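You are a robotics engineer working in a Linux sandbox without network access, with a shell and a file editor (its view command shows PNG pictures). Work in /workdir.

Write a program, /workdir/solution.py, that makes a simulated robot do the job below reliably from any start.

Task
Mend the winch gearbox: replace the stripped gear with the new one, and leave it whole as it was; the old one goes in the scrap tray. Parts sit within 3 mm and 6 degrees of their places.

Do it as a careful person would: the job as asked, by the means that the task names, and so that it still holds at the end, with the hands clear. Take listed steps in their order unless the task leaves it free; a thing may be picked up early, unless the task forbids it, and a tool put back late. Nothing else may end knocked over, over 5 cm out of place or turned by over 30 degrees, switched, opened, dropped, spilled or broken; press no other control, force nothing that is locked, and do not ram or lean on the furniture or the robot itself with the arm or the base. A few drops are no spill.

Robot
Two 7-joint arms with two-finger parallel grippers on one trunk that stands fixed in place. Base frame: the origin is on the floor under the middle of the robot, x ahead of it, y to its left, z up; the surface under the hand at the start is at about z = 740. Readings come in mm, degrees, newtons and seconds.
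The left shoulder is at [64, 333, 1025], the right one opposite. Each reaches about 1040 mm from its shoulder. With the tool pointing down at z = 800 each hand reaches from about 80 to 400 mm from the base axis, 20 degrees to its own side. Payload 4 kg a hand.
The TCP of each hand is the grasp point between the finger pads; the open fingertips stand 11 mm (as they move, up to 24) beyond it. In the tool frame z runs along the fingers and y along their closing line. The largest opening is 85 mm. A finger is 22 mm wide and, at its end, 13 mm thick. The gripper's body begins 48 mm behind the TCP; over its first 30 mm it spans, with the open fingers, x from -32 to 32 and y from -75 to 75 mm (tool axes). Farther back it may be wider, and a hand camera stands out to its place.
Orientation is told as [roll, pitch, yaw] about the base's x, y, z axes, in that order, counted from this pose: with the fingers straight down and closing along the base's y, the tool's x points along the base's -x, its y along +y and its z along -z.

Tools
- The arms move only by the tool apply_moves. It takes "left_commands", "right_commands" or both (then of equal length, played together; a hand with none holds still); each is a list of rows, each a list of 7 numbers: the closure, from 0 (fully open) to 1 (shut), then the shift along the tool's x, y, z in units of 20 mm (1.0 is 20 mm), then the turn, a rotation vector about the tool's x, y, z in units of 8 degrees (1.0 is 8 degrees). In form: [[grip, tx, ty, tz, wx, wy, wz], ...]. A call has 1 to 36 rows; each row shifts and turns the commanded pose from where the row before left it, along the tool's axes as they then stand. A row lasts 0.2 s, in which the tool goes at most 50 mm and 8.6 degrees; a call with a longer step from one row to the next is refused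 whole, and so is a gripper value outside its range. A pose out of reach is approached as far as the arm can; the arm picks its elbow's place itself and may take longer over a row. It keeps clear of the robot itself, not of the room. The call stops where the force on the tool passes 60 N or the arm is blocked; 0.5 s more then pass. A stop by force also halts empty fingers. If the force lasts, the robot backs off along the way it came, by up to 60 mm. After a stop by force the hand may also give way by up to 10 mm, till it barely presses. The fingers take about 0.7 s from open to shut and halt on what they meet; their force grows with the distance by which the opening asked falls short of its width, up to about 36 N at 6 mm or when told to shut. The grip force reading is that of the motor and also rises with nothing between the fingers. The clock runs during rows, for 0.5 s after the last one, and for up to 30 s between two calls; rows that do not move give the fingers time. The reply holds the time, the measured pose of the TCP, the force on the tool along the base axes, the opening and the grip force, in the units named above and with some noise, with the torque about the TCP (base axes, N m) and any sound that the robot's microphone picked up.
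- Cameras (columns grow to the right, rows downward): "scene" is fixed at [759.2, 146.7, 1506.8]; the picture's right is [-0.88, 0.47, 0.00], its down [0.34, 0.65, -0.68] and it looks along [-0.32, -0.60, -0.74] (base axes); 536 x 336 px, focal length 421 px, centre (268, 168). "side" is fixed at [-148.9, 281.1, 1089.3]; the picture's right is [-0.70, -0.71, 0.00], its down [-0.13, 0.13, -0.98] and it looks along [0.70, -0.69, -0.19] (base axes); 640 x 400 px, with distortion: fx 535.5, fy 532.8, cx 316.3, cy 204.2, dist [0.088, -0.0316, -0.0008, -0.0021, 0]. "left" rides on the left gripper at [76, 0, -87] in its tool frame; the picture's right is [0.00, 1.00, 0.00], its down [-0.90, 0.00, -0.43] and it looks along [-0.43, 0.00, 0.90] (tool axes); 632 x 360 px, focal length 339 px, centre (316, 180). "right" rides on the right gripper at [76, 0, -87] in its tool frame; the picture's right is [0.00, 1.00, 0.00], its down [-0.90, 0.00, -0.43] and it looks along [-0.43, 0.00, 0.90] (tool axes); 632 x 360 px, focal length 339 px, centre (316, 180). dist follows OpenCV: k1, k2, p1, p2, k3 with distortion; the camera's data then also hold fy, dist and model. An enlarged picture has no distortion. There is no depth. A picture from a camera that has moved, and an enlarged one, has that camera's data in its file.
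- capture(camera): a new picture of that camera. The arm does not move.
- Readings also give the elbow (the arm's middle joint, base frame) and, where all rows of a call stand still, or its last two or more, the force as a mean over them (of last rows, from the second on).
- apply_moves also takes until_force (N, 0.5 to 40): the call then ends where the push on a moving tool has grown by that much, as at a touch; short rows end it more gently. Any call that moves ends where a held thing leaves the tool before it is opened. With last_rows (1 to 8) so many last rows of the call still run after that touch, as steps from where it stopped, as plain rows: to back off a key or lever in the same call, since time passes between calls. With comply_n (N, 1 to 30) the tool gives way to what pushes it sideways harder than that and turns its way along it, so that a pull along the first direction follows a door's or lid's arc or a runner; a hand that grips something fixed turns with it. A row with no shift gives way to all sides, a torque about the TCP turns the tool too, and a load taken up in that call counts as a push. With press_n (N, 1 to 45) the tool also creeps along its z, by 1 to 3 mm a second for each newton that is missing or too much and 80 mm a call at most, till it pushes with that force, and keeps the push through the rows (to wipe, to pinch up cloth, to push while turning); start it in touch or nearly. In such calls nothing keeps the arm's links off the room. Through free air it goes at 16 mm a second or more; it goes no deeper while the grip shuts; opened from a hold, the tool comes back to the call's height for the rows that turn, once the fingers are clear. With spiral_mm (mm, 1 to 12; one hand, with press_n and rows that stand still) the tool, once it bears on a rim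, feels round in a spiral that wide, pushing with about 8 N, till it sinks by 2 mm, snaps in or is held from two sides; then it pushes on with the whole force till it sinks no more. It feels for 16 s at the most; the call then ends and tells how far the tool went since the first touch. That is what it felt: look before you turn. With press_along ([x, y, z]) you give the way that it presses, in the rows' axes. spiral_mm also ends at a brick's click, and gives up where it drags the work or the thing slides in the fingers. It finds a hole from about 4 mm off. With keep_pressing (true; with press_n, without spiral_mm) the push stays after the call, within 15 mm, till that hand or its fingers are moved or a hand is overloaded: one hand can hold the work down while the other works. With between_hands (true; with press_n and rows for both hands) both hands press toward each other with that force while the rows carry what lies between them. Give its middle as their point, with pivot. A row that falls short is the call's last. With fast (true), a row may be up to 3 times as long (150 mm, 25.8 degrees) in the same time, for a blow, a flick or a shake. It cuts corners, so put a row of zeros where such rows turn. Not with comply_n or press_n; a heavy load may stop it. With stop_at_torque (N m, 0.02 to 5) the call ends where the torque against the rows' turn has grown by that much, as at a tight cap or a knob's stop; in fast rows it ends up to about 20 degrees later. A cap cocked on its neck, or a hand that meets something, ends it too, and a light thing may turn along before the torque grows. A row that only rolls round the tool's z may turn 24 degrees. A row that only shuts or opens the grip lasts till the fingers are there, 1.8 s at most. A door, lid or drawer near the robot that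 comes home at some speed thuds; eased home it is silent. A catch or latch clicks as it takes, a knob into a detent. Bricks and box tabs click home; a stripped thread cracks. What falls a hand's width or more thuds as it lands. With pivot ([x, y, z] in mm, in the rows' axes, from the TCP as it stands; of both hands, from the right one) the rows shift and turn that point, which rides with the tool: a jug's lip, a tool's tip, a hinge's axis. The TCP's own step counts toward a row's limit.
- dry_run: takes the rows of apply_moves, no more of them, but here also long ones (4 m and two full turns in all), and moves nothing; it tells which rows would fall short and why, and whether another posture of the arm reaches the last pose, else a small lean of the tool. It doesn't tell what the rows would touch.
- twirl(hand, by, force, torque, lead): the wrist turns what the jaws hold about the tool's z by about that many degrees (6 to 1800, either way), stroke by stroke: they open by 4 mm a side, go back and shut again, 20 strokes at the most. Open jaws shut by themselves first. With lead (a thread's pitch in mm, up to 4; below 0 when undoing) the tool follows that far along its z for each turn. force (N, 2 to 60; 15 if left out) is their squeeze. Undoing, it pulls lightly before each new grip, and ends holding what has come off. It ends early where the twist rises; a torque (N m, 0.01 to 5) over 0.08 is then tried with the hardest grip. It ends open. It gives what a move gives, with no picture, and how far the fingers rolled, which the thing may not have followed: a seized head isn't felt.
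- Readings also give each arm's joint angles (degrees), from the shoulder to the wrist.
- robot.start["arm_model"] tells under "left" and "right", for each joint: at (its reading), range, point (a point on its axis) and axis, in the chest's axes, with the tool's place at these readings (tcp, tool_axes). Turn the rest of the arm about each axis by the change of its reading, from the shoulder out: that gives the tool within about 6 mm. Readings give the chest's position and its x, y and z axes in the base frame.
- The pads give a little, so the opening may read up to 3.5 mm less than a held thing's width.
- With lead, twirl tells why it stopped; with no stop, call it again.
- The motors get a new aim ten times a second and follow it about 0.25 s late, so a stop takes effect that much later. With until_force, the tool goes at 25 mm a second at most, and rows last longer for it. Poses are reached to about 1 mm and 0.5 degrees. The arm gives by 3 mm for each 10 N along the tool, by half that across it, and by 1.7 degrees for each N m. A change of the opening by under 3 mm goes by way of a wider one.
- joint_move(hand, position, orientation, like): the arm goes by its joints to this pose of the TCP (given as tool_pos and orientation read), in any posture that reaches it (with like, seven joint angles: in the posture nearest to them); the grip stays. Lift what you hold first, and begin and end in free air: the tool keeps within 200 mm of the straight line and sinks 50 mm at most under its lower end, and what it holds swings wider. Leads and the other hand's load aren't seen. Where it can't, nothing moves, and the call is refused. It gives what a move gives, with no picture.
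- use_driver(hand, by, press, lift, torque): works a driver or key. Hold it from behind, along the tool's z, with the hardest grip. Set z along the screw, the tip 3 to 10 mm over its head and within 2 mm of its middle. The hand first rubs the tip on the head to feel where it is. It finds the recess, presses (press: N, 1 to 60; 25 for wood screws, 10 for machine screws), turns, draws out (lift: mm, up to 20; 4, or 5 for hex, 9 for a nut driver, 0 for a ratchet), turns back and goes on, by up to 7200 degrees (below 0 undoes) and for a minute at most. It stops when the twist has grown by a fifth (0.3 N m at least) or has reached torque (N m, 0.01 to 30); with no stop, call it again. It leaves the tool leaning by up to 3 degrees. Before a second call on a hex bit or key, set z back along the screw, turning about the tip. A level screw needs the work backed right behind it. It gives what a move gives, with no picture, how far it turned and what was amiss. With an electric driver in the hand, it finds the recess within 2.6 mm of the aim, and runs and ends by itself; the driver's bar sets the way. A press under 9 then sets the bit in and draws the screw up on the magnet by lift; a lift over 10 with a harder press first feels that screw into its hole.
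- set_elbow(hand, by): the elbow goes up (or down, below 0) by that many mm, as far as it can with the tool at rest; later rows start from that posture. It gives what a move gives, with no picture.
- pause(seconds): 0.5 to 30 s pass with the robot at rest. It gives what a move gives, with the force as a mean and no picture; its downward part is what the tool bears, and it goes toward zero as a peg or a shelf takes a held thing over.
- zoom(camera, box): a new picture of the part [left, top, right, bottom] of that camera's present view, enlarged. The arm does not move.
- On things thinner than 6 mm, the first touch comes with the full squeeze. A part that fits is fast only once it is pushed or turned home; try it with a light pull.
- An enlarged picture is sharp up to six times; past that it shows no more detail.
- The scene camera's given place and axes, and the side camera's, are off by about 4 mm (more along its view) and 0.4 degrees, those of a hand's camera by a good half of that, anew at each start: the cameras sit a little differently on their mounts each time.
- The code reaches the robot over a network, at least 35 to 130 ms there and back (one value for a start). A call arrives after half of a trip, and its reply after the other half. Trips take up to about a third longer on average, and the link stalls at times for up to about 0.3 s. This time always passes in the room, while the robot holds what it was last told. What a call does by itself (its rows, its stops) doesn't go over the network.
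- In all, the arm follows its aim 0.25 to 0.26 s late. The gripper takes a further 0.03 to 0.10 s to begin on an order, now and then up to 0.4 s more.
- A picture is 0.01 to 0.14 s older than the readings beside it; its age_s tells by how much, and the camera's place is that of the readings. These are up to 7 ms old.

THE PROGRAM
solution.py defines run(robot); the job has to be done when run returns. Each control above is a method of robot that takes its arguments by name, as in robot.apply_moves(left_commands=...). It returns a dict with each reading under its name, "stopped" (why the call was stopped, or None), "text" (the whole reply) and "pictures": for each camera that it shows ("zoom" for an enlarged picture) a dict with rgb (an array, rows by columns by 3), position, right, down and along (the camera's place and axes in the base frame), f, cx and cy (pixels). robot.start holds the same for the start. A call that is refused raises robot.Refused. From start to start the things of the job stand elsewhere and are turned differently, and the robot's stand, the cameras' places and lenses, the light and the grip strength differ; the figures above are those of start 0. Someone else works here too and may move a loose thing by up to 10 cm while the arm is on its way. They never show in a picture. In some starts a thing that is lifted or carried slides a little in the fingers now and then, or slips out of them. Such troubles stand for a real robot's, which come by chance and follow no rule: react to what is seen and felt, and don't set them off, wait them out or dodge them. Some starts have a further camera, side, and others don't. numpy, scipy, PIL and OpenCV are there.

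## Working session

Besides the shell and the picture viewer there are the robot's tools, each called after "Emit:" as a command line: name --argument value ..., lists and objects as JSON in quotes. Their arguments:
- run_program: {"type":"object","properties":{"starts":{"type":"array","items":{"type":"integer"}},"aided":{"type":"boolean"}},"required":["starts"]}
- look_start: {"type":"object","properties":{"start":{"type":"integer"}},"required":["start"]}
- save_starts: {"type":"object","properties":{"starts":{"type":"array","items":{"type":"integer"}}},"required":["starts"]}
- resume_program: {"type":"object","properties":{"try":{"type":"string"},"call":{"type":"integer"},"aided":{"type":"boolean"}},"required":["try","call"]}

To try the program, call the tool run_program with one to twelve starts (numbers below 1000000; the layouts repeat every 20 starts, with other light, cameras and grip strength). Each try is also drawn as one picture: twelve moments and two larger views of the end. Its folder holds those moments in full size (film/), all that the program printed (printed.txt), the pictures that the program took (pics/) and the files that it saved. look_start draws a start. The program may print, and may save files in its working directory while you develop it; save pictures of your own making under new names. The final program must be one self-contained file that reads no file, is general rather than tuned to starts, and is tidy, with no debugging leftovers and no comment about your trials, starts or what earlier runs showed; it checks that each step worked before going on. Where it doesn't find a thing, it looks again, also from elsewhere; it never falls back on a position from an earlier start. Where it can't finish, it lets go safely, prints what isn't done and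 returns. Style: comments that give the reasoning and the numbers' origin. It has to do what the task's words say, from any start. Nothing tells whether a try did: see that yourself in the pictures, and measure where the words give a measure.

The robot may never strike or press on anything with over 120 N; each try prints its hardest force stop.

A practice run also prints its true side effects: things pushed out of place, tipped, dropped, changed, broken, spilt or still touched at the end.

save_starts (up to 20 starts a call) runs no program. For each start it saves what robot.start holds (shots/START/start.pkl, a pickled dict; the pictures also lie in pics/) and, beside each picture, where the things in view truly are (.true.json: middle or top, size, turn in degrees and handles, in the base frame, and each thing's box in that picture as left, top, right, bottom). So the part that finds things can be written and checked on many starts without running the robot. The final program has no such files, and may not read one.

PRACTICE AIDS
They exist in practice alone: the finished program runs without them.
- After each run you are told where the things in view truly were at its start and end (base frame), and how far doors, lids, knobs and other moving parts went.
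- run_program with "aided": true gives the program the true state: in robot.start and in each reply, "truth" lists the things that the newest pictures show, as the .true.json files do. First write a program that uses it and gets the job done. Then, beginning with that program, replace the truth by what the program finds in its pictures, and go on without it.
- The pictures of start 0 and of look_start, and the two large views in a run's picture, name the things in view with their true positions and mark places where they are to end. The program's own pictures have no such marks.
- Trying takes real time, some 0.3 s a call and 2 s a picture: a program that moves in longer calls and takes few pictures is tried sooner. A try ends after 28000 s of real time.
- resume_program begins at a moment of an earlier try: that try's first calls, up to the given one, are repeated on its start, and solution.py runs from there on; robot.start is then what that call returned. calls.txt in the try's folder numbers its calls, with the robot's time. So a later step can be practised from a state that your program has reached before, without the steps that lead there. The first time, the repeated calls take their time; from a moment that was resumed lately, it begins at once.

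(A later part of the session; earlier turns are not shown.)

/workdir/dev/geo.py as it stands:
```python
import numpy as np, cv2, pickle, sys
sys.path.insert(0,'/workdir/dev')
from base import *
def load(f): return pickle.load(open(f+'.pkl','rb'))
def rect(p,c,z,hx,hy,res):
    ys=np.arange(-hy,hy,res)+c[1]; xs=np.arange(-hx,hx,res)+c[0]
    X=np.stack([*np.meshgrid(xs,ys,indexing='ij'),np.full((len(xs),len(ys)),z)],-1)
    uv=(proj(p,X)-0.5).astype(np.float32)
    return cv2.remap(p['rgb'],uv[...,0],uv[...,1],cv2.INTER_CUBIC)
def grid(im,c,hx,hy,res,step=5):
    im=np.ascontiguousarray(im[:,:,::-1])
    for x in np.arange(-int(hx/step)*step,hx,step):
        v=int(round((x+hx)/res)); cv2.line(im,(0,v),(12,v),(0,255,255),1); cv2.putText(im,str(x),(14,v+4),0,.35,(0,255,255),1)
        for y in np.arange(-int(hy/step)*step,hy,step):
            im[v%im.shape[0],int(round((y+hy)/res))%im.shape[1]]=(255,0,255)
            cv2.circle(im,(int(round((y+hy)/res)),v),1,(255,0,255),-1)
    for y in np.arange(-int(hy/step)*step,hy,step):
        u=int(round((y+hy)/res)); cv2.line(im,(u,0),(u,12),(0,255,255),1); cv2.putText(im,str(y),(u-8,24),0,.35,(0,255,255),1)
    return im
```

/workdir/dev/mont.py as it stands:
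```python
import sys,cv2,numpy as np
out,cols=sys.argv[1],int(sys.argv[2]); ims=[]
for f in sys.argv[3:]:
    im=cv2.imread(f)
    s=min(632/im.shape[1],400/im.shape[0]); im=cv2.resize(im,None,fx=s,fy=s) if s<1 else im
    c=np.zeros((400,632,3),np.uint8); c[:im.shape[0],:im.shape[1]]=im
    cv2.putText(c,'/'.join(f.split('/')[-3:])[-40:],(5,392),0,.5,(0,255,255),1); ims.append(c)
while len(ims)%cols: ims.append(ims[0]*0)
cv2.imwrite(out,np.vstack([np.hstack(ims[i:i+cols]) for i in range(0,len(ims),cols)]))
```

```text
truly, at the start (base frame, mm): new gear middle [516.0, -556.0, 751.0], turned -22.0 degrees; gearbox cover middle [588.0, -492.0, 800.0], turned -90.0 degrees; stripped gear middle [588.0, -478.0, 790.0], turned -90.0 degrees; scrap tray top [403.0, -466.0, 744.0], turned -34.0 degrees; scrap tray middle [403.0, -466.0, 751.0], turned -34.0 degrees; folded orange t-shirt middle [455.0, -252.0, 771.0], turned -89.0 degrees; microfiber cloth middle [644.0, -104.0, 759.0]; folded orange t-shirt middle [458.0, -248.0, 750.0], turned -91.0 degrees
truly, at the end (base frame, mm): new gear middle [516.0, -556.0, 751.0], turned -22.0 degrees; gearbox cover middle [614.0, -327.0, 762.0], turned -107.0 degrees; stripped gear middle [588.0, -478.0, 790.0], turned -89.0 degrees; scrap tray top [403.0, -466.0, 744.0], turned -34.0 degrees; folded orange t-shirt middle [455.0, -252.0, 771.0], turned -89.0 degrees; folded orange t-shirt middle [458.0, -248.0, 750.0], turned -91.0 degrees; gearbox leaflet middle [864.0, -367.0, 873.0], turned -91.0 degrees; microfiber cloth middle [644.0, -104.0, 759.0]; scrap tray middle [403.0, -466.0, 751.0], turned -34.0 degrees; scrap cup middle [808.0, -88.0, 770.0], turned -100.0 degrees
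mv [ 338. -462. 1040.] 3.9 [ 337.7 -461.5 1040.2] [0.0, 0.0, 0.1] [-0.8, 0.5, 0.5] 84.9 
mv [ 548. -382. 1000.] 7.0 [ 548.1 -383.7  999.6] [0.0, 0.0, 0.0] [0.0, 0.5, 0.1] 84.9 
mv [ 588. -492.  897.] 9.5 [ 586.9 -491.7  896.6] [0.0, 0.0, 0.0] [-0.1, -1.0, 0.8] 84.9 
mv [ 588. -482.  887.] 11.8 [ 588.7 -482.   887.3] [-0.2, 0.2, -40.1] [-0.2, 0.5, -0.8] 84.9 
mv [ 588. -482.  912.] 15.3 [ 587.5 -482.3  912.5] [-0.2, -0.3, 44.9] [-0.2, 0.1, 0.3] 84.9 
mv [ 563. -492.  887.] 17.8 [ 562.6 -491.7  887.1] [-0.3, -21.9, 0.3] [-1.2, -0.6, -0.3] 84.9 
mv [ 588. -492.  865.] 19.4 [ 588.8 -491.8  864.9] [0.3, -0.1, -0.2] [0.4, 0.1, 0.6] 52.9 
mv [ 588. -492.  833.] 20.8 [ 587.5 -492.3  833.3] [-0.1, -0.2, 0.3] [-0.3, 0.0, -0.7] 52.9 
grip 22.5 [ 587.5 -492.1  833.5] [-0.1, -0.2, 0.3] [0.8, 0.3, -0.5] 36.1 
mv [ 587.5 -492.1  845.5] 23.9 [ 587.5 -492.1  845.4] [0.0, 0.4, -0.3] [-0.2, 0.0, 0.3] 36.1 
mv [ 588. -492.  860.] 25.2 [ 587.9 -492.1  860.1] [-0.1, -0.3, 0.2] [-0.7, -0.6, -0.4] 36.1 
mv [ 623. -327.  860.] 27.8 [ 623.1 -326.8  860.4] [0.1, 0.1, 0.2] [-0.5, 0.0, 0.8] 0.0 stopped in row 9 (right hand): the held thing left the tool; the commanded pose is now the measured one
LOST t: 27.8
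left_tool_pos: [418.4, 219.4, 1080.6]
left_orientation: [0.0, 0.0, 0.0]
left_contact_force: [-0.1, -0.1, 0.7]
left_mean force: [-0.37, -0.16, 0.1]
left_torque: [0.02, 0.0, -0.04]
left_finger_gap: 85.5
left_finger_force: 0.1
left_joint angles: [28.3, 8.7, 13.5, 90.7, -2.1, 80.9, 165.3]
left_elbow: [120.7, 302.8, 1440.6]
right_tool_pos: [623.1, -326.8, 860.4]
right_orientation: [0.1, 0.1, 0.2]
right_contact_force: [-0.5, 0.0, 0.8]
right_mean force: [-0.24, 0.29, -0.34]
right_torque: [-0.02, 0.0, 0.01]
right_finger_gap: 0.0
right_finger_force: 24.4
right_joint angles: [22.6, 49.2, 43.6, 77.5, -34.6, 67.0, -155.3]
right_elbow: [359.3, -214.9, 1294.1]
right joints allow a turn about the tool's z of: [30.0, -360.0]
chest position: [-0.0, -0.1, 1024.8]
chest axes: [[1.0, 0.0, 0.0], [0.0, 1.0, 0.0], [0.0, 0.0, 1.0]]
stopped in row 9 (right hand): the held thing left the tool; the commanded pose is now the measured one
   TRUTH gearbox cover [588.0, -492.0, 800.0] -> [614.0, -327.0, 762.0] -107.0 0 rel [ -9.1  -0.2 -98.4]
mv [ 603.1 -326.8  920.4] 29.5 [ 603.4 -327.2  920.1] [0.0, 0.1, -0.3] [-0.1, -0.1, 0.5] 85.2

start 112: the program ran to its end; ended at 72 s after 58 calls; force stops 0; side effects: none; picture: runs/011_start112/film.png
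truly, at the start (base frame, mm): new gear middle [734.0, -514.0, 751.0], turned -86.0 degrees; gearbox cover middle [638.0, -442.0, 800.0], turned -90.0 degrees; stripped gear middle [638.0, -428.0, 790.0], turned -90.0 degrees; scrap tray top [498.0, -434.0, 744.0], turned -30.0 degrees; folded orange t-shirt middle [505.0, -202.0, 771.0], turned -89.0 degrees; folded orange t-shirt middle [508.0, -198.0, 750.0], turned -91.0 degrees; scrap tray middle [498.0, -434.0, 751.0], turned -30.0 degrees; microfiber cloth middle [694.0, -54.0, 759.0]
truly, at the end (base frame, mm): new gear middle [734.0, -514.0, 751.0], turned -86.0 degrees; gearbox cover middle [672.0, -277.0, 762.0], turned -90.0 degrees; stripped gear middle [497.0, -435.0, 755.0], turned -90.0 degrees; scrap tray top [498.0, -434.0, 744.0], turned -30.0 degrees; gearbox leaflet middle [902.0, -322.0, 873.0], turned -92.0 degrees; scrap tray middle [498.0, -434.0, 751.0], turned -30.0 degrees; folded orange t-shirt middle [505.0, -202.0, 771.0], turned -89.0 degrees; folded orange t-shirt middle [508.0, -198.0, 750.0], turned -91.0 degrees
7.5 -434.8  781. ] [-0.2, 0.0, 0.0] [-0.3, -0.2, -0.3] 18.2 stopped in row 7 (right hand): the force on the tool changed by as much as was asked; the commanded pose now lies on the row's line, as far along as the tool got
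grip 54.4 [ 497.5 -434.8  781. ] [-0.2, 0.0, 0.0] [0.2, 0.5, 0.2] 34.1 
mv [ 498. -434.  880.] 56.2 [ 498.4 -434.2  881.9] [0.4, 0.1, 0.0] [0.0, -0.2, 0.0] 34.1 
grip 57.5 [ 498.4 -434.2  881.8] [0.4, 0.1, 0.0] [0.0, 0.0, 0.1] 85.2 
   TRUTH stripped gear [499.0, -434.0, 818.0] -> [497.0, -435.0, 755.0] -90.0 0 rel [  -1.4   -0.8 -126.8]
mv [ 734. -495.  880.] 60.6 [ 734.6 -494.1  878. ] [0.1, 0.0, 0.0] [-1.1, 0.2, -0.5] 85.2 
mv [ 734. -514.  860.] 63.2 [ 734.5 -511.1  861.6] [-1.0, -10.5, -38.7] [0.5, 0.2, 1.0] 29.2 
mv [ 734. -514.  826.] 64.0 [ 734.1 -511.   859.6] [-0.7, -10.9, -38.8] [-0.7, 0.0, 0.5] 29.2 
mv [ 734. -514.  777.] 64.9 [ 734.1 -510.5  850.2] [-0.7, -10.9, -39.3] [0.5, -0.3, -0.3] 29.2 
go [ 734. -513.  799.] 65.7 [ 734.2 -509.3  844.9] [-0.7, -10.9, -39.3] [0.1, 0.2, 0.5] 29.2 
go [ 734.1 -512.6  797.4] 66.5 [ 734.  -509.4  840.6] [-0.5, -11.3, -39.8] [-0.8, 0.2, 0.3] 29.2 
go [ 734.  -512.6  796.1] 67.3 [ 733.1 -507.8  835.5] [-0.5, -11.3, -39.8] [0.4, 0.2, -0.4] 29.2 
go [ 733.7 -512.1  794.6] 68.1 [ 733.5 -507.   831.8] [-0.5, -11.3, -40.3] [0.4, 0.6, -0.3] 29.2 
grip 69.3 [ 733.4 -507.   831.9] [-0.5, -11.3, -40.3] [0.4, 0.3, -0.1] 0.0 
mv [ 733.4 -507.   851.9] 70.0 [ 734.1 -506.6  833.4] [-0.5, -11.5, -40.3] [0.1, 1.0, 0.1] 0.0 
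LOST t: 70.0
left_tool_pos: [421.5, 218.3, 1079.0]
left_orientation: [0.0, 0.0, 0.0]
left_contact_force: [0.2, 0.3, -0.2]
left_torque: [-0.01, -0.01, 0.03]
left_finger_gap: 85.2
left_finger_force: 0.1
left_joint angles: [28.6, 9.2, 14.0, 90.5, -2.2, 80.6, 165.5]
left_elbow: [125.1, 301.9, 1439.6]
right_tool_pos: [734.1, -506.6, 833.4]
right_orientation: [-0.5, -11.5, -40.3]
right_contact_force: [0.1, 1.0, 0.1]
right_torque: [-0.04, 0.03, 0.0]
right_finger_gap: 0.0
right_finger_force: 18.7
right_joint angles: [13.2, 81.6, 98.4, 57.2, -87.8, 90.0, -175.6]
right_elbow: [467.3, -248.7, 1080.7]
right hand out of reach, approached as far as the arm can: row 1 (row 1: joint 7 at its end (1 is at the shoulder); short by 6.0 mm and 1.0 degrees)
right joints allow a turn about the tool's z of: [0.0, -350.0]
chest position: [-0.2, 0.1, 1024.9]
chest axes: [[1.0, 0.0, 0.0], [0.0, 1.0, 0.0], [0.0, 0.0, 1.0]]
mv [ 714.1 -506.6  893.4] 72.3 [ 713.8 -507.7  894. ] [0.0, 0.1, 0.1] [-0.3, 0.0, 0.1] 84.6

start 113: the program ran to its end; ended at 104 s after 80 calls; force stops 0; side effects: none; picture: runs/011_start113/film.png
truly, at the start (base frame, mm): new gear middle [570.0, -308.0, 751.0], turned 178.0 degrees; gearbox cover middle [688.0, -392.0, 800.0], turned -90.0 degrees; stripped gear middle [688.0, -378.0, 790.0], turned -90.0 degrees; scrap tray top [547.0, -435.0, 744.0], turned -68.0 degrees; folded orange t-shirt middle [555.0, -152.0, 771.0], turned -89.0 degrees; folded orange t-shirt middle [558.0, -148.0, 750.0], turned -91.0 degrees; scrap tray middle [547.0, -435.0, 751.0], turned -68.0 degrees; microfiber cloth middle [744.0, -4.0, 759.0]
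truly, at the end (base frame, mm): new gear middle [688.0, -379.0, 790.0], turned 167.0 degrees; gearbox cover middle [688.0, -392.0, 800.0], turned -90.0 degrees; stripped gear middle [546.0, -435.0, 755.0], turned -90.0 degrees; scrap tray top [547.0, -435.0, 744.0], turned -68.0 degrees; scrap tray middle [547.0, -435.0, 751.0], turned -68.0 degrees; gearbox leaflet middle [944.0, -302.0, 873.0], turned -91.0 degrees; folded orange t-shirt middle [555.0, -152.0, 771.0], turned -89.0 degrees; folded orange t-shirt middle [558.0, -148.0, 750.0], turned -91.0 degrees; microfiber cloth middle [744.0, -4.0, 759.0]
17.9 
mv [ 688. -378.  850.] 74.0 [ 687.1 -378.6  849.7] [0.1, 0.1, 0.0] [0.2, 0.4, -0.6] 17.6 
   TRUTH new gear [570.0, -308.0, 771.0] -> [687.0, -379.0, 824.0] 169.0 0 rel [ -0.1  -0.4 -25.7]
mv [ 688. -378.  838.] 75.4 [ 689.  -377.1  838.2] [0.1, 0.1, 0.0] [-0.3, -0.4, -0.1] 17.6 
go [ 688.3 -377.7  838.1] 76.2 [ 687.8 -378.7  838. ] [0.0, 0.0, -0.1] [0.0, -0.1, -0.2] 17.6 
ins 79.8 [ 688.1 -378.5  816. ] [-0.2, -0.2, 0.0] [0.8, 0.4, 0.3] 17.6 stopped in row 15 (right hand): the force on the tool changed by as much as was asked; the commanded pose now lies on the row's line, as far along as the tool got
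grip 80.8 [ 689.2 -379.5  815.9] [-0.2, -0.2, 0.0] [0.2, -0.3, -0.8] 28.7 
mv [ 688. -378.  860.] 82.8 [ 687.  -377.7  859.9] [0.1, 0.0, 0.0] [0.8, -0.1, 0.9] 28.7 
mv [ 688. -392.  897.] 84.2 [ 688.5 -391.8  897.7] [0.1, 0.0, 0.0] [1.1, 0.3, 0.2] 52.4 
   TRUTH new gear [687.0, -379.0, 824.0] -> [688.0, -379.0, 790.0] 167.0 0 rel [  -0.5   12.8 -107.7]
mv [ 723. -227.  890.] 86.8 [ 722.6 -227.6  889.9] [0.0, 0.0, 0.1] [-0.8, 0.1, 0.9] 52.4 
mv [ 723. -227.  795.] 89.2 [ 723.7 -227.2  795.2] [0.1, 0.0, 0.1] [-0.1, -0.1, 0.4] 52.4 
grip 90.4 [ 723.7 -227.4  795.4] [0.0, 0.0, 0.1] [-0.1, 0.1, -0.1] 36.0 
mv [ 723. -227.  860.] 92.4 [ 722.7 -225.6  858.4] [0.1, 0.0, 0.1] [0.3, 0.2, -1.4] 36.0 
   TRUTH gearbox cover [723.0, -227.0, 762.0] -> [723.0, -226.0, 825.0] -90.0 0 rel [  0.3  -0.4 -33.4]
mv [ 688. -392.  860.] 95.0 [ 687.6 -391.9  862.4] [0.1, 0.0, 0.1] [-0.2, 0.2, -0.9] 36.0 
mv [ 688. -392.  846.] 96.2 [ 688.3 -391.8  844.9] [0.0, 0.0, 0.1] [0.4, 0.2, -0.5] 36.0 
go [ 688.1 -391.9  845.7] 97.1 [ 687.5 -392.8  847.3] [-0.2, -0.1, -0.3] [-0.1, 0.0, -0.7] 36.0 
go [ 687.8 -392.2  846.4] 98.0 [ 688.5 -392.9  845. ] [-0.3, 0.0, -0.3] [-0.3, 0.2, -0.3] 36.0 
go [ 688.2 -392.3  845.7] 98.8 [ 688.5 -391.8  845.8] [0.3, 0.0, 0.2] [-0.1, 0.4, -0.9] 36.0 
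   TRUTH gearbox cover [723.0, -226.0, 825.0] -> [688.0, -392.0, 808.0] -90.0 0 rel [ -0.5  -0.2 -37.8]
cover in 100.8 [ 688.1 -392.2  837.5] [0.0, -0.1, 0.1] [4.2, 0.3, -1.4] 36.0 stopped in row 6 (right hand): the force on the tool changed by as much as was asked; the commanded pose now lies on the row's line, as far along as the tool got
grip 102.4 [ 688.1 -392.3  837.5] [0.0, 0.0, 0.0] [-0.4, 0.7, 0.2] 52.6 
mv [ 688. -392.  897.] 104.0 [ 686.6 -391.9  896.7] [0.0, 0.0, 0.1] [-0.1, -1.0, 0.4] 52.6 
   TRUTH gearbox cover [688.0, -392.0, 808.0] -> [688.0, -392.0, 800.0] -90.0 0 rel [  1.4  -0.1 -96.7]
```

```bash
cd /workdir; for s in 102 103 104 105 106 107 108 109 110 111 112 113; do echo == $s; grep TRUTH runs/011_start$s/printed.txt | cut -c1-150; done; python dev/mont.py /tmp/m1.png 2 runs/011_start107/lost0.png runs/011_start107/lost1.png runs/011_start111/lost0.png runs/011_start111/lost1.png runs/011_start102/end0.png runs/011_start103/end0.png
```

```text
== 102
   TRUTH gearbox cover [638.0, -492.0, 800.0] -> [671.0, -326.0, 826.0] -90.0 0 rel [ -0.5  -0.4 -34.1]
   TRUTH gearbox cover [671.0, -326.0, 826.0] -> [673.0, -328.0, 762.0] -90.0 0 rel [  0.9  -0.2 -98.9]
   TRUTH stripped gear [638.0, -478.0, 790.0] -> [638.0, -477.0, 818.0] -90.0 0 rel [  0.1   0.  -26.4]
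   TRUTH stripped gear [638.0, -477.0, 818.0] -> [469.0, -534.0, 820.0] -90.0 0 rel [ -0.4   0.2 -26.6]
   TRUTH stripped gear [469.0, -534.0, 820.0] -> [470.0, -534.0, 755.0] -90.0 0 rel [  -0.2   -0.8 -124.7]
   TRUTH new gear [527.0, -438.0, 751.0] -> [442.0, -415.0, 751.0] 54.0 0 rel [-84.8  23.6 -74.7]
   TRUTH new gear [442.0, -415.0, 751.0] -> [443.0, -415.0, 771.0] 53.0 1 rel [  0.2   0.  -26.4]
   TRUTH new gear [443.0, -415.0, 771.0] -> [637.0, -478.0, 825.0] 54.0 0 rel [  0.1   0.3 -26.2]
   TRUTH new gear [637.0, -478.0, 825.0] -> [638.0, -478.0, 790.0] 54.0 0 rel [   1.2   14.5 -107.7]
   TRUTH gearbox cover [673.0, -328.0, 762.0] -> [674.0, -328.0, 827.0] -90.0 0 rel [  0.3   0.5 -33.2]
   TRUTH gearbox cover [674.0, -328.0, 827.0] -> [639.0, -492.0, 813.0] -90.0 0 rel [  1.   -0.1 -32.7]
   TRUTH gearbox cover [639.0, -492.0, 813.0] -> [638.0, -491.0, 804.0] -90.0 3 rel [ -0.2  -1.  -92.5]
== 103
   TRUTH gearbox cover [638.0, -342.0, 800.0] -> [673.0, -178.0, 827.0] -90.0 0 rel [  0.1  -0.2 -33.2]
   TRUTH gearbox cover [673.0, -178.0, 827.0] -> [675.0, -177.0, 762.0] -90.0 0 rel [  2.5  -0.1 -99.1]
   TRUTH stripped gear [638.0, -328.0, 790.0] -> [638.0, -328.0, 818.0] -90.0 0 rel [  0.2   0.1 -25.7]
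   TRUTH stripped gear [638.0, -328.0, 818.0] -> [467.0, -393.0, 820.0] -90.0 1 rel [  0.3   0.1 -25.8]
   TRUTH stripped gear [467.0, -393.0, 820.0] -> [469.0, -397.0, 755.0] -90.0 0 rel [   1.5   -1.9 -124.1]
   TRUTH new gear [533.0, -263.0, 751.0] -> [534.0, -263.0, 771.0] 162.0 1 rel [  0.5   0.5 -26. ]
   TRUTH new gear [534.0, -263.0, 771.0] -> [638.0, -327.0, 825.0] 162.0 1 rel [  1.3   0.3 -25.3]
   TRUTH new gear [638.0, -327.0, 825.0] -> [638.0, -328.0, 790.0] 164.0 0 rel [ 1.000e-01  1.340e+01 -1.058e+02]
   TRUTH gearbox cover [675.0, -177.0, 762.0] -> [676.0, -176.0, 826.0] -90.0 1 rel [  0.2   0.  -33.5]
   TRUTH gearbox cover [676.0, -176.0, 826.0] -> [639.0, -343.0, 813.0] -90.0 1 rel [  0.5  -0.8 -33.7]
   TRUTH gearbox cover [639.0, -343.0, 813.0] -> [638.0, -342.0, 801.0] -90.0 0 rel [ -0.8   0.  -96.2]
== 104
   TRUTH gearbox cover [538.0, -492.0, 800.0] -> [573.0, -326.0, 826.0] -90.0 1 rel [  0.3  -0.8 -33.8]
   TRUTH gearbox cover [573.0, -326.0, 826.0] -> [574.0, -327.0, 762.0] -90.0 0 rel [  1.8   0.3 -98.8]
   TRUTH stripped gear [538.0, -478.0, 790.0] -> [539.0, -478.0, 818.0] -90.0 0 rel [  0.8   0.1 -26.2]
   TRUTH stripped gear [539.0, -478.0, 818.0] -> [399.0, -544.0, 818.0] -90.0 1 rel [  0.6   0.3 -26.6]
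   TRUTH stripped gear [399.0, -544.0, 818.0] -> [400.0, -545.0, 755.0] -90.0 0 rel [   1.6   -0.4 -125.1]
   TRUTH new gear [434.0, -418.0, 751.0] -> [435.0, -418.0, 771.0] -95.0 0 rel [  1.4   0.  -26. ]
   TRUTH new gear [435.0, -418.0, 771.0] -> [539.0, -477.0, 825.0] -95.0 0 rel [  0.9   0.  -26.4]
   TRUTH new gear [539.0, -477.0, 825.0] -> [538.0, -478.0, 790.0] -95.0 0 rel [  -0.4   14.2 -107.7]
   TRUTH gearbox cover [574.0, -327.0, 762.0] -> [575.0, -327.0, 827.0] -90.0 0 rel [  0.3  -0.4 -33.2]
   TRUTH gearbox cover [575.0, -327.0, 827.0] -> [538.0, -492.0, 812.0] -90.0 0 rel [ -0.1   0.2 -33.4]
   TRUTH gearbox cover [538.0, -492.0, 812.0] -> [538.0, -492.0, 800.0] -90.0 0 rel [  0.1   0.6 -96.5]
== 105
   TRUTH gearbox cover [688.0, -492.0, 800.0] -> [725.0, -327.0, 826.0] -90.0 0 rel [  0.4  -0.4 -31.7]
   TRUTH gearbox cover [725.0, -327.0, 826.0] -> [723.0, -328.0, 762.0] -90.0 0 rel [  0.1  -1.2 -98.1]
   TRUTH stripped gear [688.0, -478.0, 790.0] -> [688.0, -479.0, 817.0] -90.0 0 rel [ -0.5   0.6 -26.6]
   TRUTH stripped gear [688.0, -479.0, 817.0] -> [527.0, -544.0, 820.0] -90.0 0 rel [ -0.5   0.4 -25.9]
   TRUTH stripped gear [527.0, -544.0, 820.0] -> [526.0, -547.0, 755.0] -90.0 0 rel [-2.100e+00 -1.000e-01 -1.255e+02]
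   TRUTH new gear [542.0, -444.0, 751.0] -> [543.0, -445.0, 771.0] -84.0 0 rel [  0.9  -0.4 -26.5]
   TRUTH new gear [543.0, -445.0, 771.0] -> [686.0, -478.0, 822.0] -84.0 0 rel [  0.2   0.  -25.6]
   TRUTH new gear [686.0, -478.0, 822.0] -> [688.0, -478.0, 790.0] -84.0 0 rel [   0.7   14.4 -107.5]
   TRUTH gearbox cover [723.0, -328.0, 762.0] -> [721.0, -329.0, 825.0] -90.0 0 rel [ -1.3  -0.4 -34.2]
   TRUTH gearbox cover [721.0, -329.0, 825.0] -> [688.0, -491.0, 812.0] -90.0 1 rel [  0.6   0.7 -33.6]
   TRUTH gearbox cover [688.0, -491.0, 812.0] -> [688.0, -492.0, 801.0] -90.0 0 rel [  0.1   0.4 -96. ]
== 106
   TRUTH gearbox cover [538.0, -392.0, 800.0] -> [575.0, -225.0, 829.0] -90.0 0 rel [  0.    0.3 -32.9]
   TRUTH gearbox cover [575.0, -225.0, 829.0] -> [572.0, -228.0, 762.0] -90.0 0 rel [ -2.2  -1.  -99.2]
   TRUTH stripped gear [538.0, -378.0, 790.0] -> [538.0, -380.0, 818.0] -90.0 0 rel [  0.8  -0.3 -26.5]
   TRUTH stripped gear [538.0, -380.0, 818.0] -> [323.0, -419.0, 817.0] -90.0 0 rel [  0.2  -0.4 -26.4]
   TRUTH stripped gear [323.0, -419.0, 817.0] -> [321.0, -422.0, 755.0] -90.0 0 rel [  -1.8   -1.2 -125.1]
   TRUTH new gear [449.0, -473.0, 751.0] -> [448.0, -474.0, 772.0] -123.0 0 rel [  0.4  -0.5 -26.3]
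   TRUTH new gear [448.0, -474.0, 772.0] -> [539.0, -377.0, 825.0] -62.0 1 rel [  0.3   0.4 -26.7]
   TRUTH new gear [539.0, -377.0, 825.0] -> [538.0, -378.0, 790.0] -65.0 0 rel [  -0.3   14.8 -107.7]
   TRUTH gearbox cover [572.0, -228.0, 762.0] -> [571.0, -227.0, 825.0] -90.0 0 rel [ -0.5   0.4 -33.7]
   TRUTH gearbox cover [571.0, -227.0, 825.0] -> [538.0, -391.0, 812.0] -90.0 0 rel [  0.1   0.1 -33.7]
   TRUTH gearbox cover [538.0, -391.0, 812.0] -> [538.0, -392.0, 800.0] -90.0 0 rel [ -0.5   0.2 -97.6]
== 107
   TRUTH gearbox cover [538.0, -392.0, 800.0] -> [556.0, -315.0, 794.0] -93.0 31 rel [ -8.1 -55.1 -66.2]
== 108
   TRUTH gearbox cover [588.0, -442.0, 800.0] -> [626.0, -276.0, 824.0] -90.0 0 rel [  0.5   0.4 -33.2]
   TRUTH gearbox cover [626.0, -276.0, 824.0] -> [622.0, -277.0, 762.0] -90.0 0 rel [ -0.3  -0.5 -98.6]
   TRUTH stripped gear [588.0, -428.0, 790.0] -> [588.0, -429.0, 819.0] -90.0 1 rel [ -0.2  -0.3 -25.5]
   TRUTH stripped gear [588.0, -429.0, 819.0] -> [441.0, -495.0, 818.0] -90.0 1 rel [ -0.1   0.1 -25.8]
   TRUTH stripped gear [441.0, -495.0, 818.0] -> [443.0, -496.0, 755.0] -90.0 0 rel [   2.    -0.3 -125.4]
   TRUTH new gear [411.0, -405.0, 751.0] -> [411.0, -404.0, 771.0] -15.0 0 rel [ -0.8  -0.2 -26.2]
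   TRUTH new gear [411.0, -404.0, 771.0] -> [588.0, -430.0, 827.0] -16.0 0 rel [ -0.4  -0.2 -26.1]
   TRUTH new gear [588.0, -430.0, 827.0] -> [588.0, -428.0, 790.0] -17.0 0 rel [   0.8   14.1 -106.5]
   TRUTH gearbox cover [622.0, -277.0, 762.0] -> [623.0, -277.0, 828.0] -89.0 1 rel [  0.5  -0.1 -34.3]
   TRUTH gearbox cover [623.0, -277.0, 828.0] -> [588.0, -442.0, 812.0] -90.0 0 rel [ -0.2   0.2 -33.5]
   TRUTH gearbox cover [588.0, -442.0, 812.0] -> [588.0, -442.0, 800.0] -90.0 0 rel [ -0.7  -0.8 -94.6]
== 109
   TRUTH gearbox cover [538.0, -342.0, 800.0] -> [573.0, -177.0, 829.0] -90.0 0 rel [ -0.6   0.5 -33.9]
   TRUTH gearbox cover [573.0, -177.0, 829.0] -> [573.0, -177.0, 762.0] -90.0 0 rel [  0.3   1.1 -97.2]
   TRUTH stripped gear [538.0, -328.0, 790.0] -> [539.0, -328.0, 818.0] -90.0 0 rel [  0.6   0.3 -26.4]
   TRUTH stripped gear [539.0, -328.0, 818.0] -> [330.0, -319.0, 820.0] -90.0 0 rel [  0.4  -0.6 -27.2]
   TRUTH stripped gear [330.0, -319.0, 820.0] -> [332.0, -319.0, 755.0] -90.0 0 rel [   2.6    0.2 -126. ]
   TRUTH new gear [462.0, -326.0, 751.0] -> [462.0, -326.0, 772.0] 176.0 0 rel [ -0.5  -0.1 -26.1]
   TRUTH new gear [462.0, -326.0, 772.0] -> [538.0, -328.0, 823.0] 176.0 0 rel [ -0.3  -0.5 -26.7]
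   TRUTH new gear [538.0, -328.0, 823.0] -> [538.0, -329.0, 790.0] 175.0 0 rel [   0.9   12.  -107.3]
   TRUTH gearbox cover [573.0, -177.0, 762.0] -> [572.0, -177.0, 825.0] -89.0 1 rel [ -0.5  -0.1 -33.1]
   TRUTH gearbox cover [572.0, -177.0, 825.0] -> [537.0, -342.0, 813.0] -90.0 0 rel [ -0.4   0.1 -33.3]
   TRUTH gearbox cover [537.0, -342.0, 813.0] -> [538.0, -342.0, 800.0] -90.0 0 rel [ -0.3  -0.4 -95.8]
== 110
   TRUTH gearbox cover [588.0, -342.0, 800.0] -> [622.0, -177.0, 825.0] -90.0 0 rel [ -0.4   0.1 -33.4]
   TRUTH gearbox cover [622.0, -177.0, 825.0] -> [623.0, -177.0, 762.0] -90.0 0 rel [ -0.5   0.5 -98.4]
   TRUTH stripped gear [588.0, -328.0, 790.0] -> [588.0, -328.0, 818.0] -90.0 0 rel [ -0.5  -0.1 -26. ]
   TRUTH stripped gear [588.0, -328.0, 818.0] -> [463.0, -319.0, 819.0] -90.0 0 rel [  0.   -0.3 -26.2]
   TRUTH stripped gear [463.0, -319.0, 819.0] -> [463.0, -319.0, 755.0] -90.0 0 rel [   0.4    0.4 -125.1]
   TRUTH new gear [347.0, -343.0, 751.0] -> [346.0, -343.0, 770.0] -23.0 0 rel [ -0.7   0.  -26.3]
   TRUTH new gear [346.0, -343.0, 770.0] -> [588.0, -328.0, 825.0] -23.0 0 rel [ -0.3  -0.1 -25.6]
   TRUTH new gear [588.0, -328.0, 825.0] -> [588.0, -328.0, 790.0] -23.0 0 rel [   0.9   13.7 -107.2]
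   TRUTH gearbox cover [623.0, -177.0, 762.0] -> [623.0, -178.0, 827.0] -90.0 0 rel [  0.   -0.2 -33.4]
   TRUTH gearbox cover [623.0, -178.0, 827.0] -> [589.0, -342.0, 813.0] -90.0 0 rel [  0.6  -0.2 -33.7]
   TRUTH gearbox cover [589.0, -342.0, 813.0] -> [588.0, -342.0, 800.0] -90.0 0 rel [ -0.1   0.7 -97.3]
== 111
   TRUTH gearbox cover [588.0, -492.0, 800.0] -> [614.0, -327.0, 762.0] -107.0 0 rel [ -9.1  -0.2 -98.4]
== 112
   TRUTH gearbox cover [638.0, -442.0, 800.0] -> [674.0, -278.0, 827.0] -90.0 0 rel [ -0.1  -0.1 -33.1]
   TRUTH gearbox cover [674.0, -278.0, 827.0] -> [672.0, -277.0, 762.0] -90.0 0 rel [ -1.7  -0.1 -96.9]
   TRUTH stripped gear [638.0, -428.0, 790.0] -> [637.0, -428.0, 818.0] -90.0 0 rel [ -0.3   0.3 -26.3]
   TRUTH stripped gear [637.0, -428.0, 818.0] -> [499.0, -434.0, 818.0] -90.0 0 rel [ -0.3   0.3 -26.1]
   TRUTH stripped gear [499.0, -434.0, 818.0] -> [497.0, -435.0, 755.0] -90.0 0 rel [  -1.4   -0.8 -126.8]
== 113
   TRUTH gearbox cover [688.0, -392.0, 800.0] -> [723.0, -226.0, 827.0] -90.0 0 rel [  0.   -0.1 -33.6]
   TRUTH gearbox cover [723.0, -226.0, 827.0] -> [723.0, -227.0, 762.0] -90.0 0 rel [ -0.1  -0.3 -97.5]
   TRUTH stripped gear [688.0, -378.0, 790.0] -> [689.0, -378.0, 817.0] -90.0 0 rel [  0.3   0.6 -27.7]
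   TRUTH stripped gear [689.0, -378.0, 817.0] -> [547.0, -435.0, 817.0] -90.0 1 rel [ -0.3   0.  -27.2]
   TRUTH stripped gear [547.0, -435.0, 817.0] -> [546.0, -435.0, 755.0] -90.0 0 rel [   0.2    0.4 -124.2]
   TRUTH new gear [570.0, -308.0, 751.0] -> [570.0, -308.0, 771.0] 178.0 0 rel [  0.1  -0.3 -25.6]
   TRUTH new gear [570.0, -308.0, 771.0] -> [687.0, -379.0, 824.0] 169.0 0 rel [ -0.1  -0.4 -25.7]
   TRUTH new gear [687.0, -379.0, 824.0] -> [688.0, -379.0, 790.0] 167.0 0 rel [  -0.5   12.8 -107.7]
   TRUTH gearbox cover [723.0, -227.0, 762.0] -> [723.0, -226.0, 825.0] -90.0 0 rel [  0.3  -0.4 -33.4]
   TRUTH gearbox cover [723.0, -226.0, 825.0] -> [688.0, -392.0, 808.0] -90.0 0 rel [ -0.5  -0.2 -37.8]
   TRUTH gearbox cover [688.0, -392.0, 808.0] -> [688.0, -392.0, 800.0] -90.0 0 rel [  1.4  -0.1 -96.7]
```

View /tmp/m1.png

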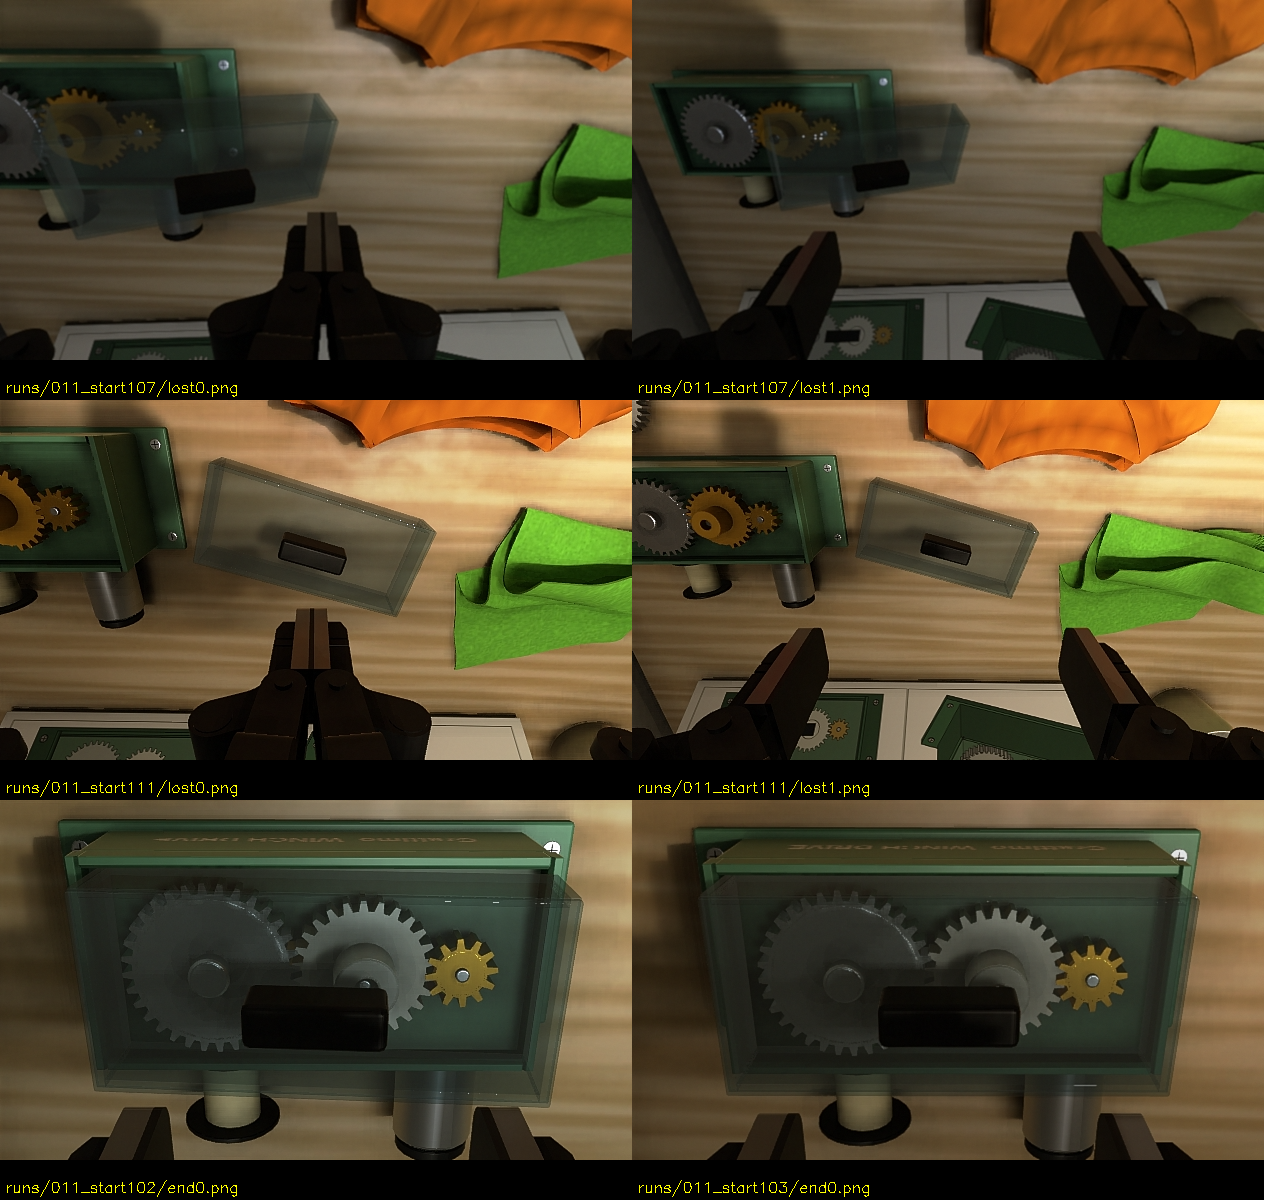

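```bash
cd /workdir; python - <<'E'
import pickle,numpy as np
for n in ['svA','cb0','cb1']:
    p=pickle.load(open(f'runs/011_start102/{n}.pkl','rb'))
    print({k:v for k,v in p.items() if k not in('rgb','truth','tool')})
    t,R=p['tool']; print(R.T@(np.array(p['position'])-t), R.T@p['right'],R.T@p['down'],R.T@p['along'])
E
cat > /tmp/r.py <<'E'
import sys; sys.path.insert(0,'/workdir/dev')
from geo import *
ims=[]
for n,z in [('runs/008_start0/eb0',786),('runs/008_start0/eb2',786)]:
    p=load(n); c=[538,-442]
    ims.append(grid(rect(p,c,z,48,85,0.11),c,48,85,0.11))
cv2.imwrite('/tmp/m1.png',np.vstack(ims))
E
python /tmp/r.py
```

```text
{'position': array([ 313.7, -463.9, 1125.4]), 'right': array([ 1.4e-03,  1.0e+00, -4.0e-04]), 'down': array([ 0.902 , -0.0011,  0.4317]), 'along': array([ 0.4317, -0.001 , -0.902 ]), 'f': 339.3, 'cx': 316.0, 'cy': 180.0, 'age_s': 0.025, 'gap': 85.2, 'keys': ['stopped', 'text', 'taken', 'truth', 'pictures']}
[ 74.04839248  -0.4        -86.92937116] [-1.39929974e-03  1.00000000e+00  4.02442850e-04] [-0.90275208 -0.0011     -0.43012506] [-0.43012506 -0.001       0.90275208]
{'position': array([ 564.2, -493.9,  983.5]), 'right': array([-2.e-04,  1.e+00,  7.e-04]), 'down': array([ 9.034e-01, -2.000e-04,  4.287e-01]), 'along': array([ 4.287e-01,  7.000e-04, -9.034e-01]), 'f': 714.3, 'cx': 311.8, 'cy': 231.6, 'age_s': 0.047, 'gap': 85.2, 'keys': ['stopped', 'text', '2.11 times; it has an f, cx and cy of its own', 'truth', 'pictures']}
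[ 73.85249173  -0.27136869 -86.97123562] [-1.54410459e-03  9.99998826e-01 -7.02696040e-04] [-0.90264868 -0.00177673 -0.43027607] [-4.30276645e-01 -4.82233366e-05  9.02650401e-01]
{'position': array([ 582. , -433.4,  974.3]), 'right': array([ 0.6462,  0.7631, -0.0022]), 'down': array([ 0.69  , -0.5831,  0.4287]), 'along': array([ 0.3259, -0.2785, -0.9034]), 'f': 564.3, 'cx': 337.6, 'cy': 193.3, 'age_s': 0.024, 'gap': 85.2, 'keys': ['stopped', 'text', '1.66 times; it has an f, cx and cy of its own', 'truth', 'pictures']}
[ 73.79492051   0.85175661 -87.17295577] [-1.02007038e-03  9.99949821e-01  4.52982893e-04] [-9.02636039e-01 -7.54632760e-04 -4.30275390e-01] [-4.30257168e-01 -7.87108539e-04  9.02653183e-01]
```

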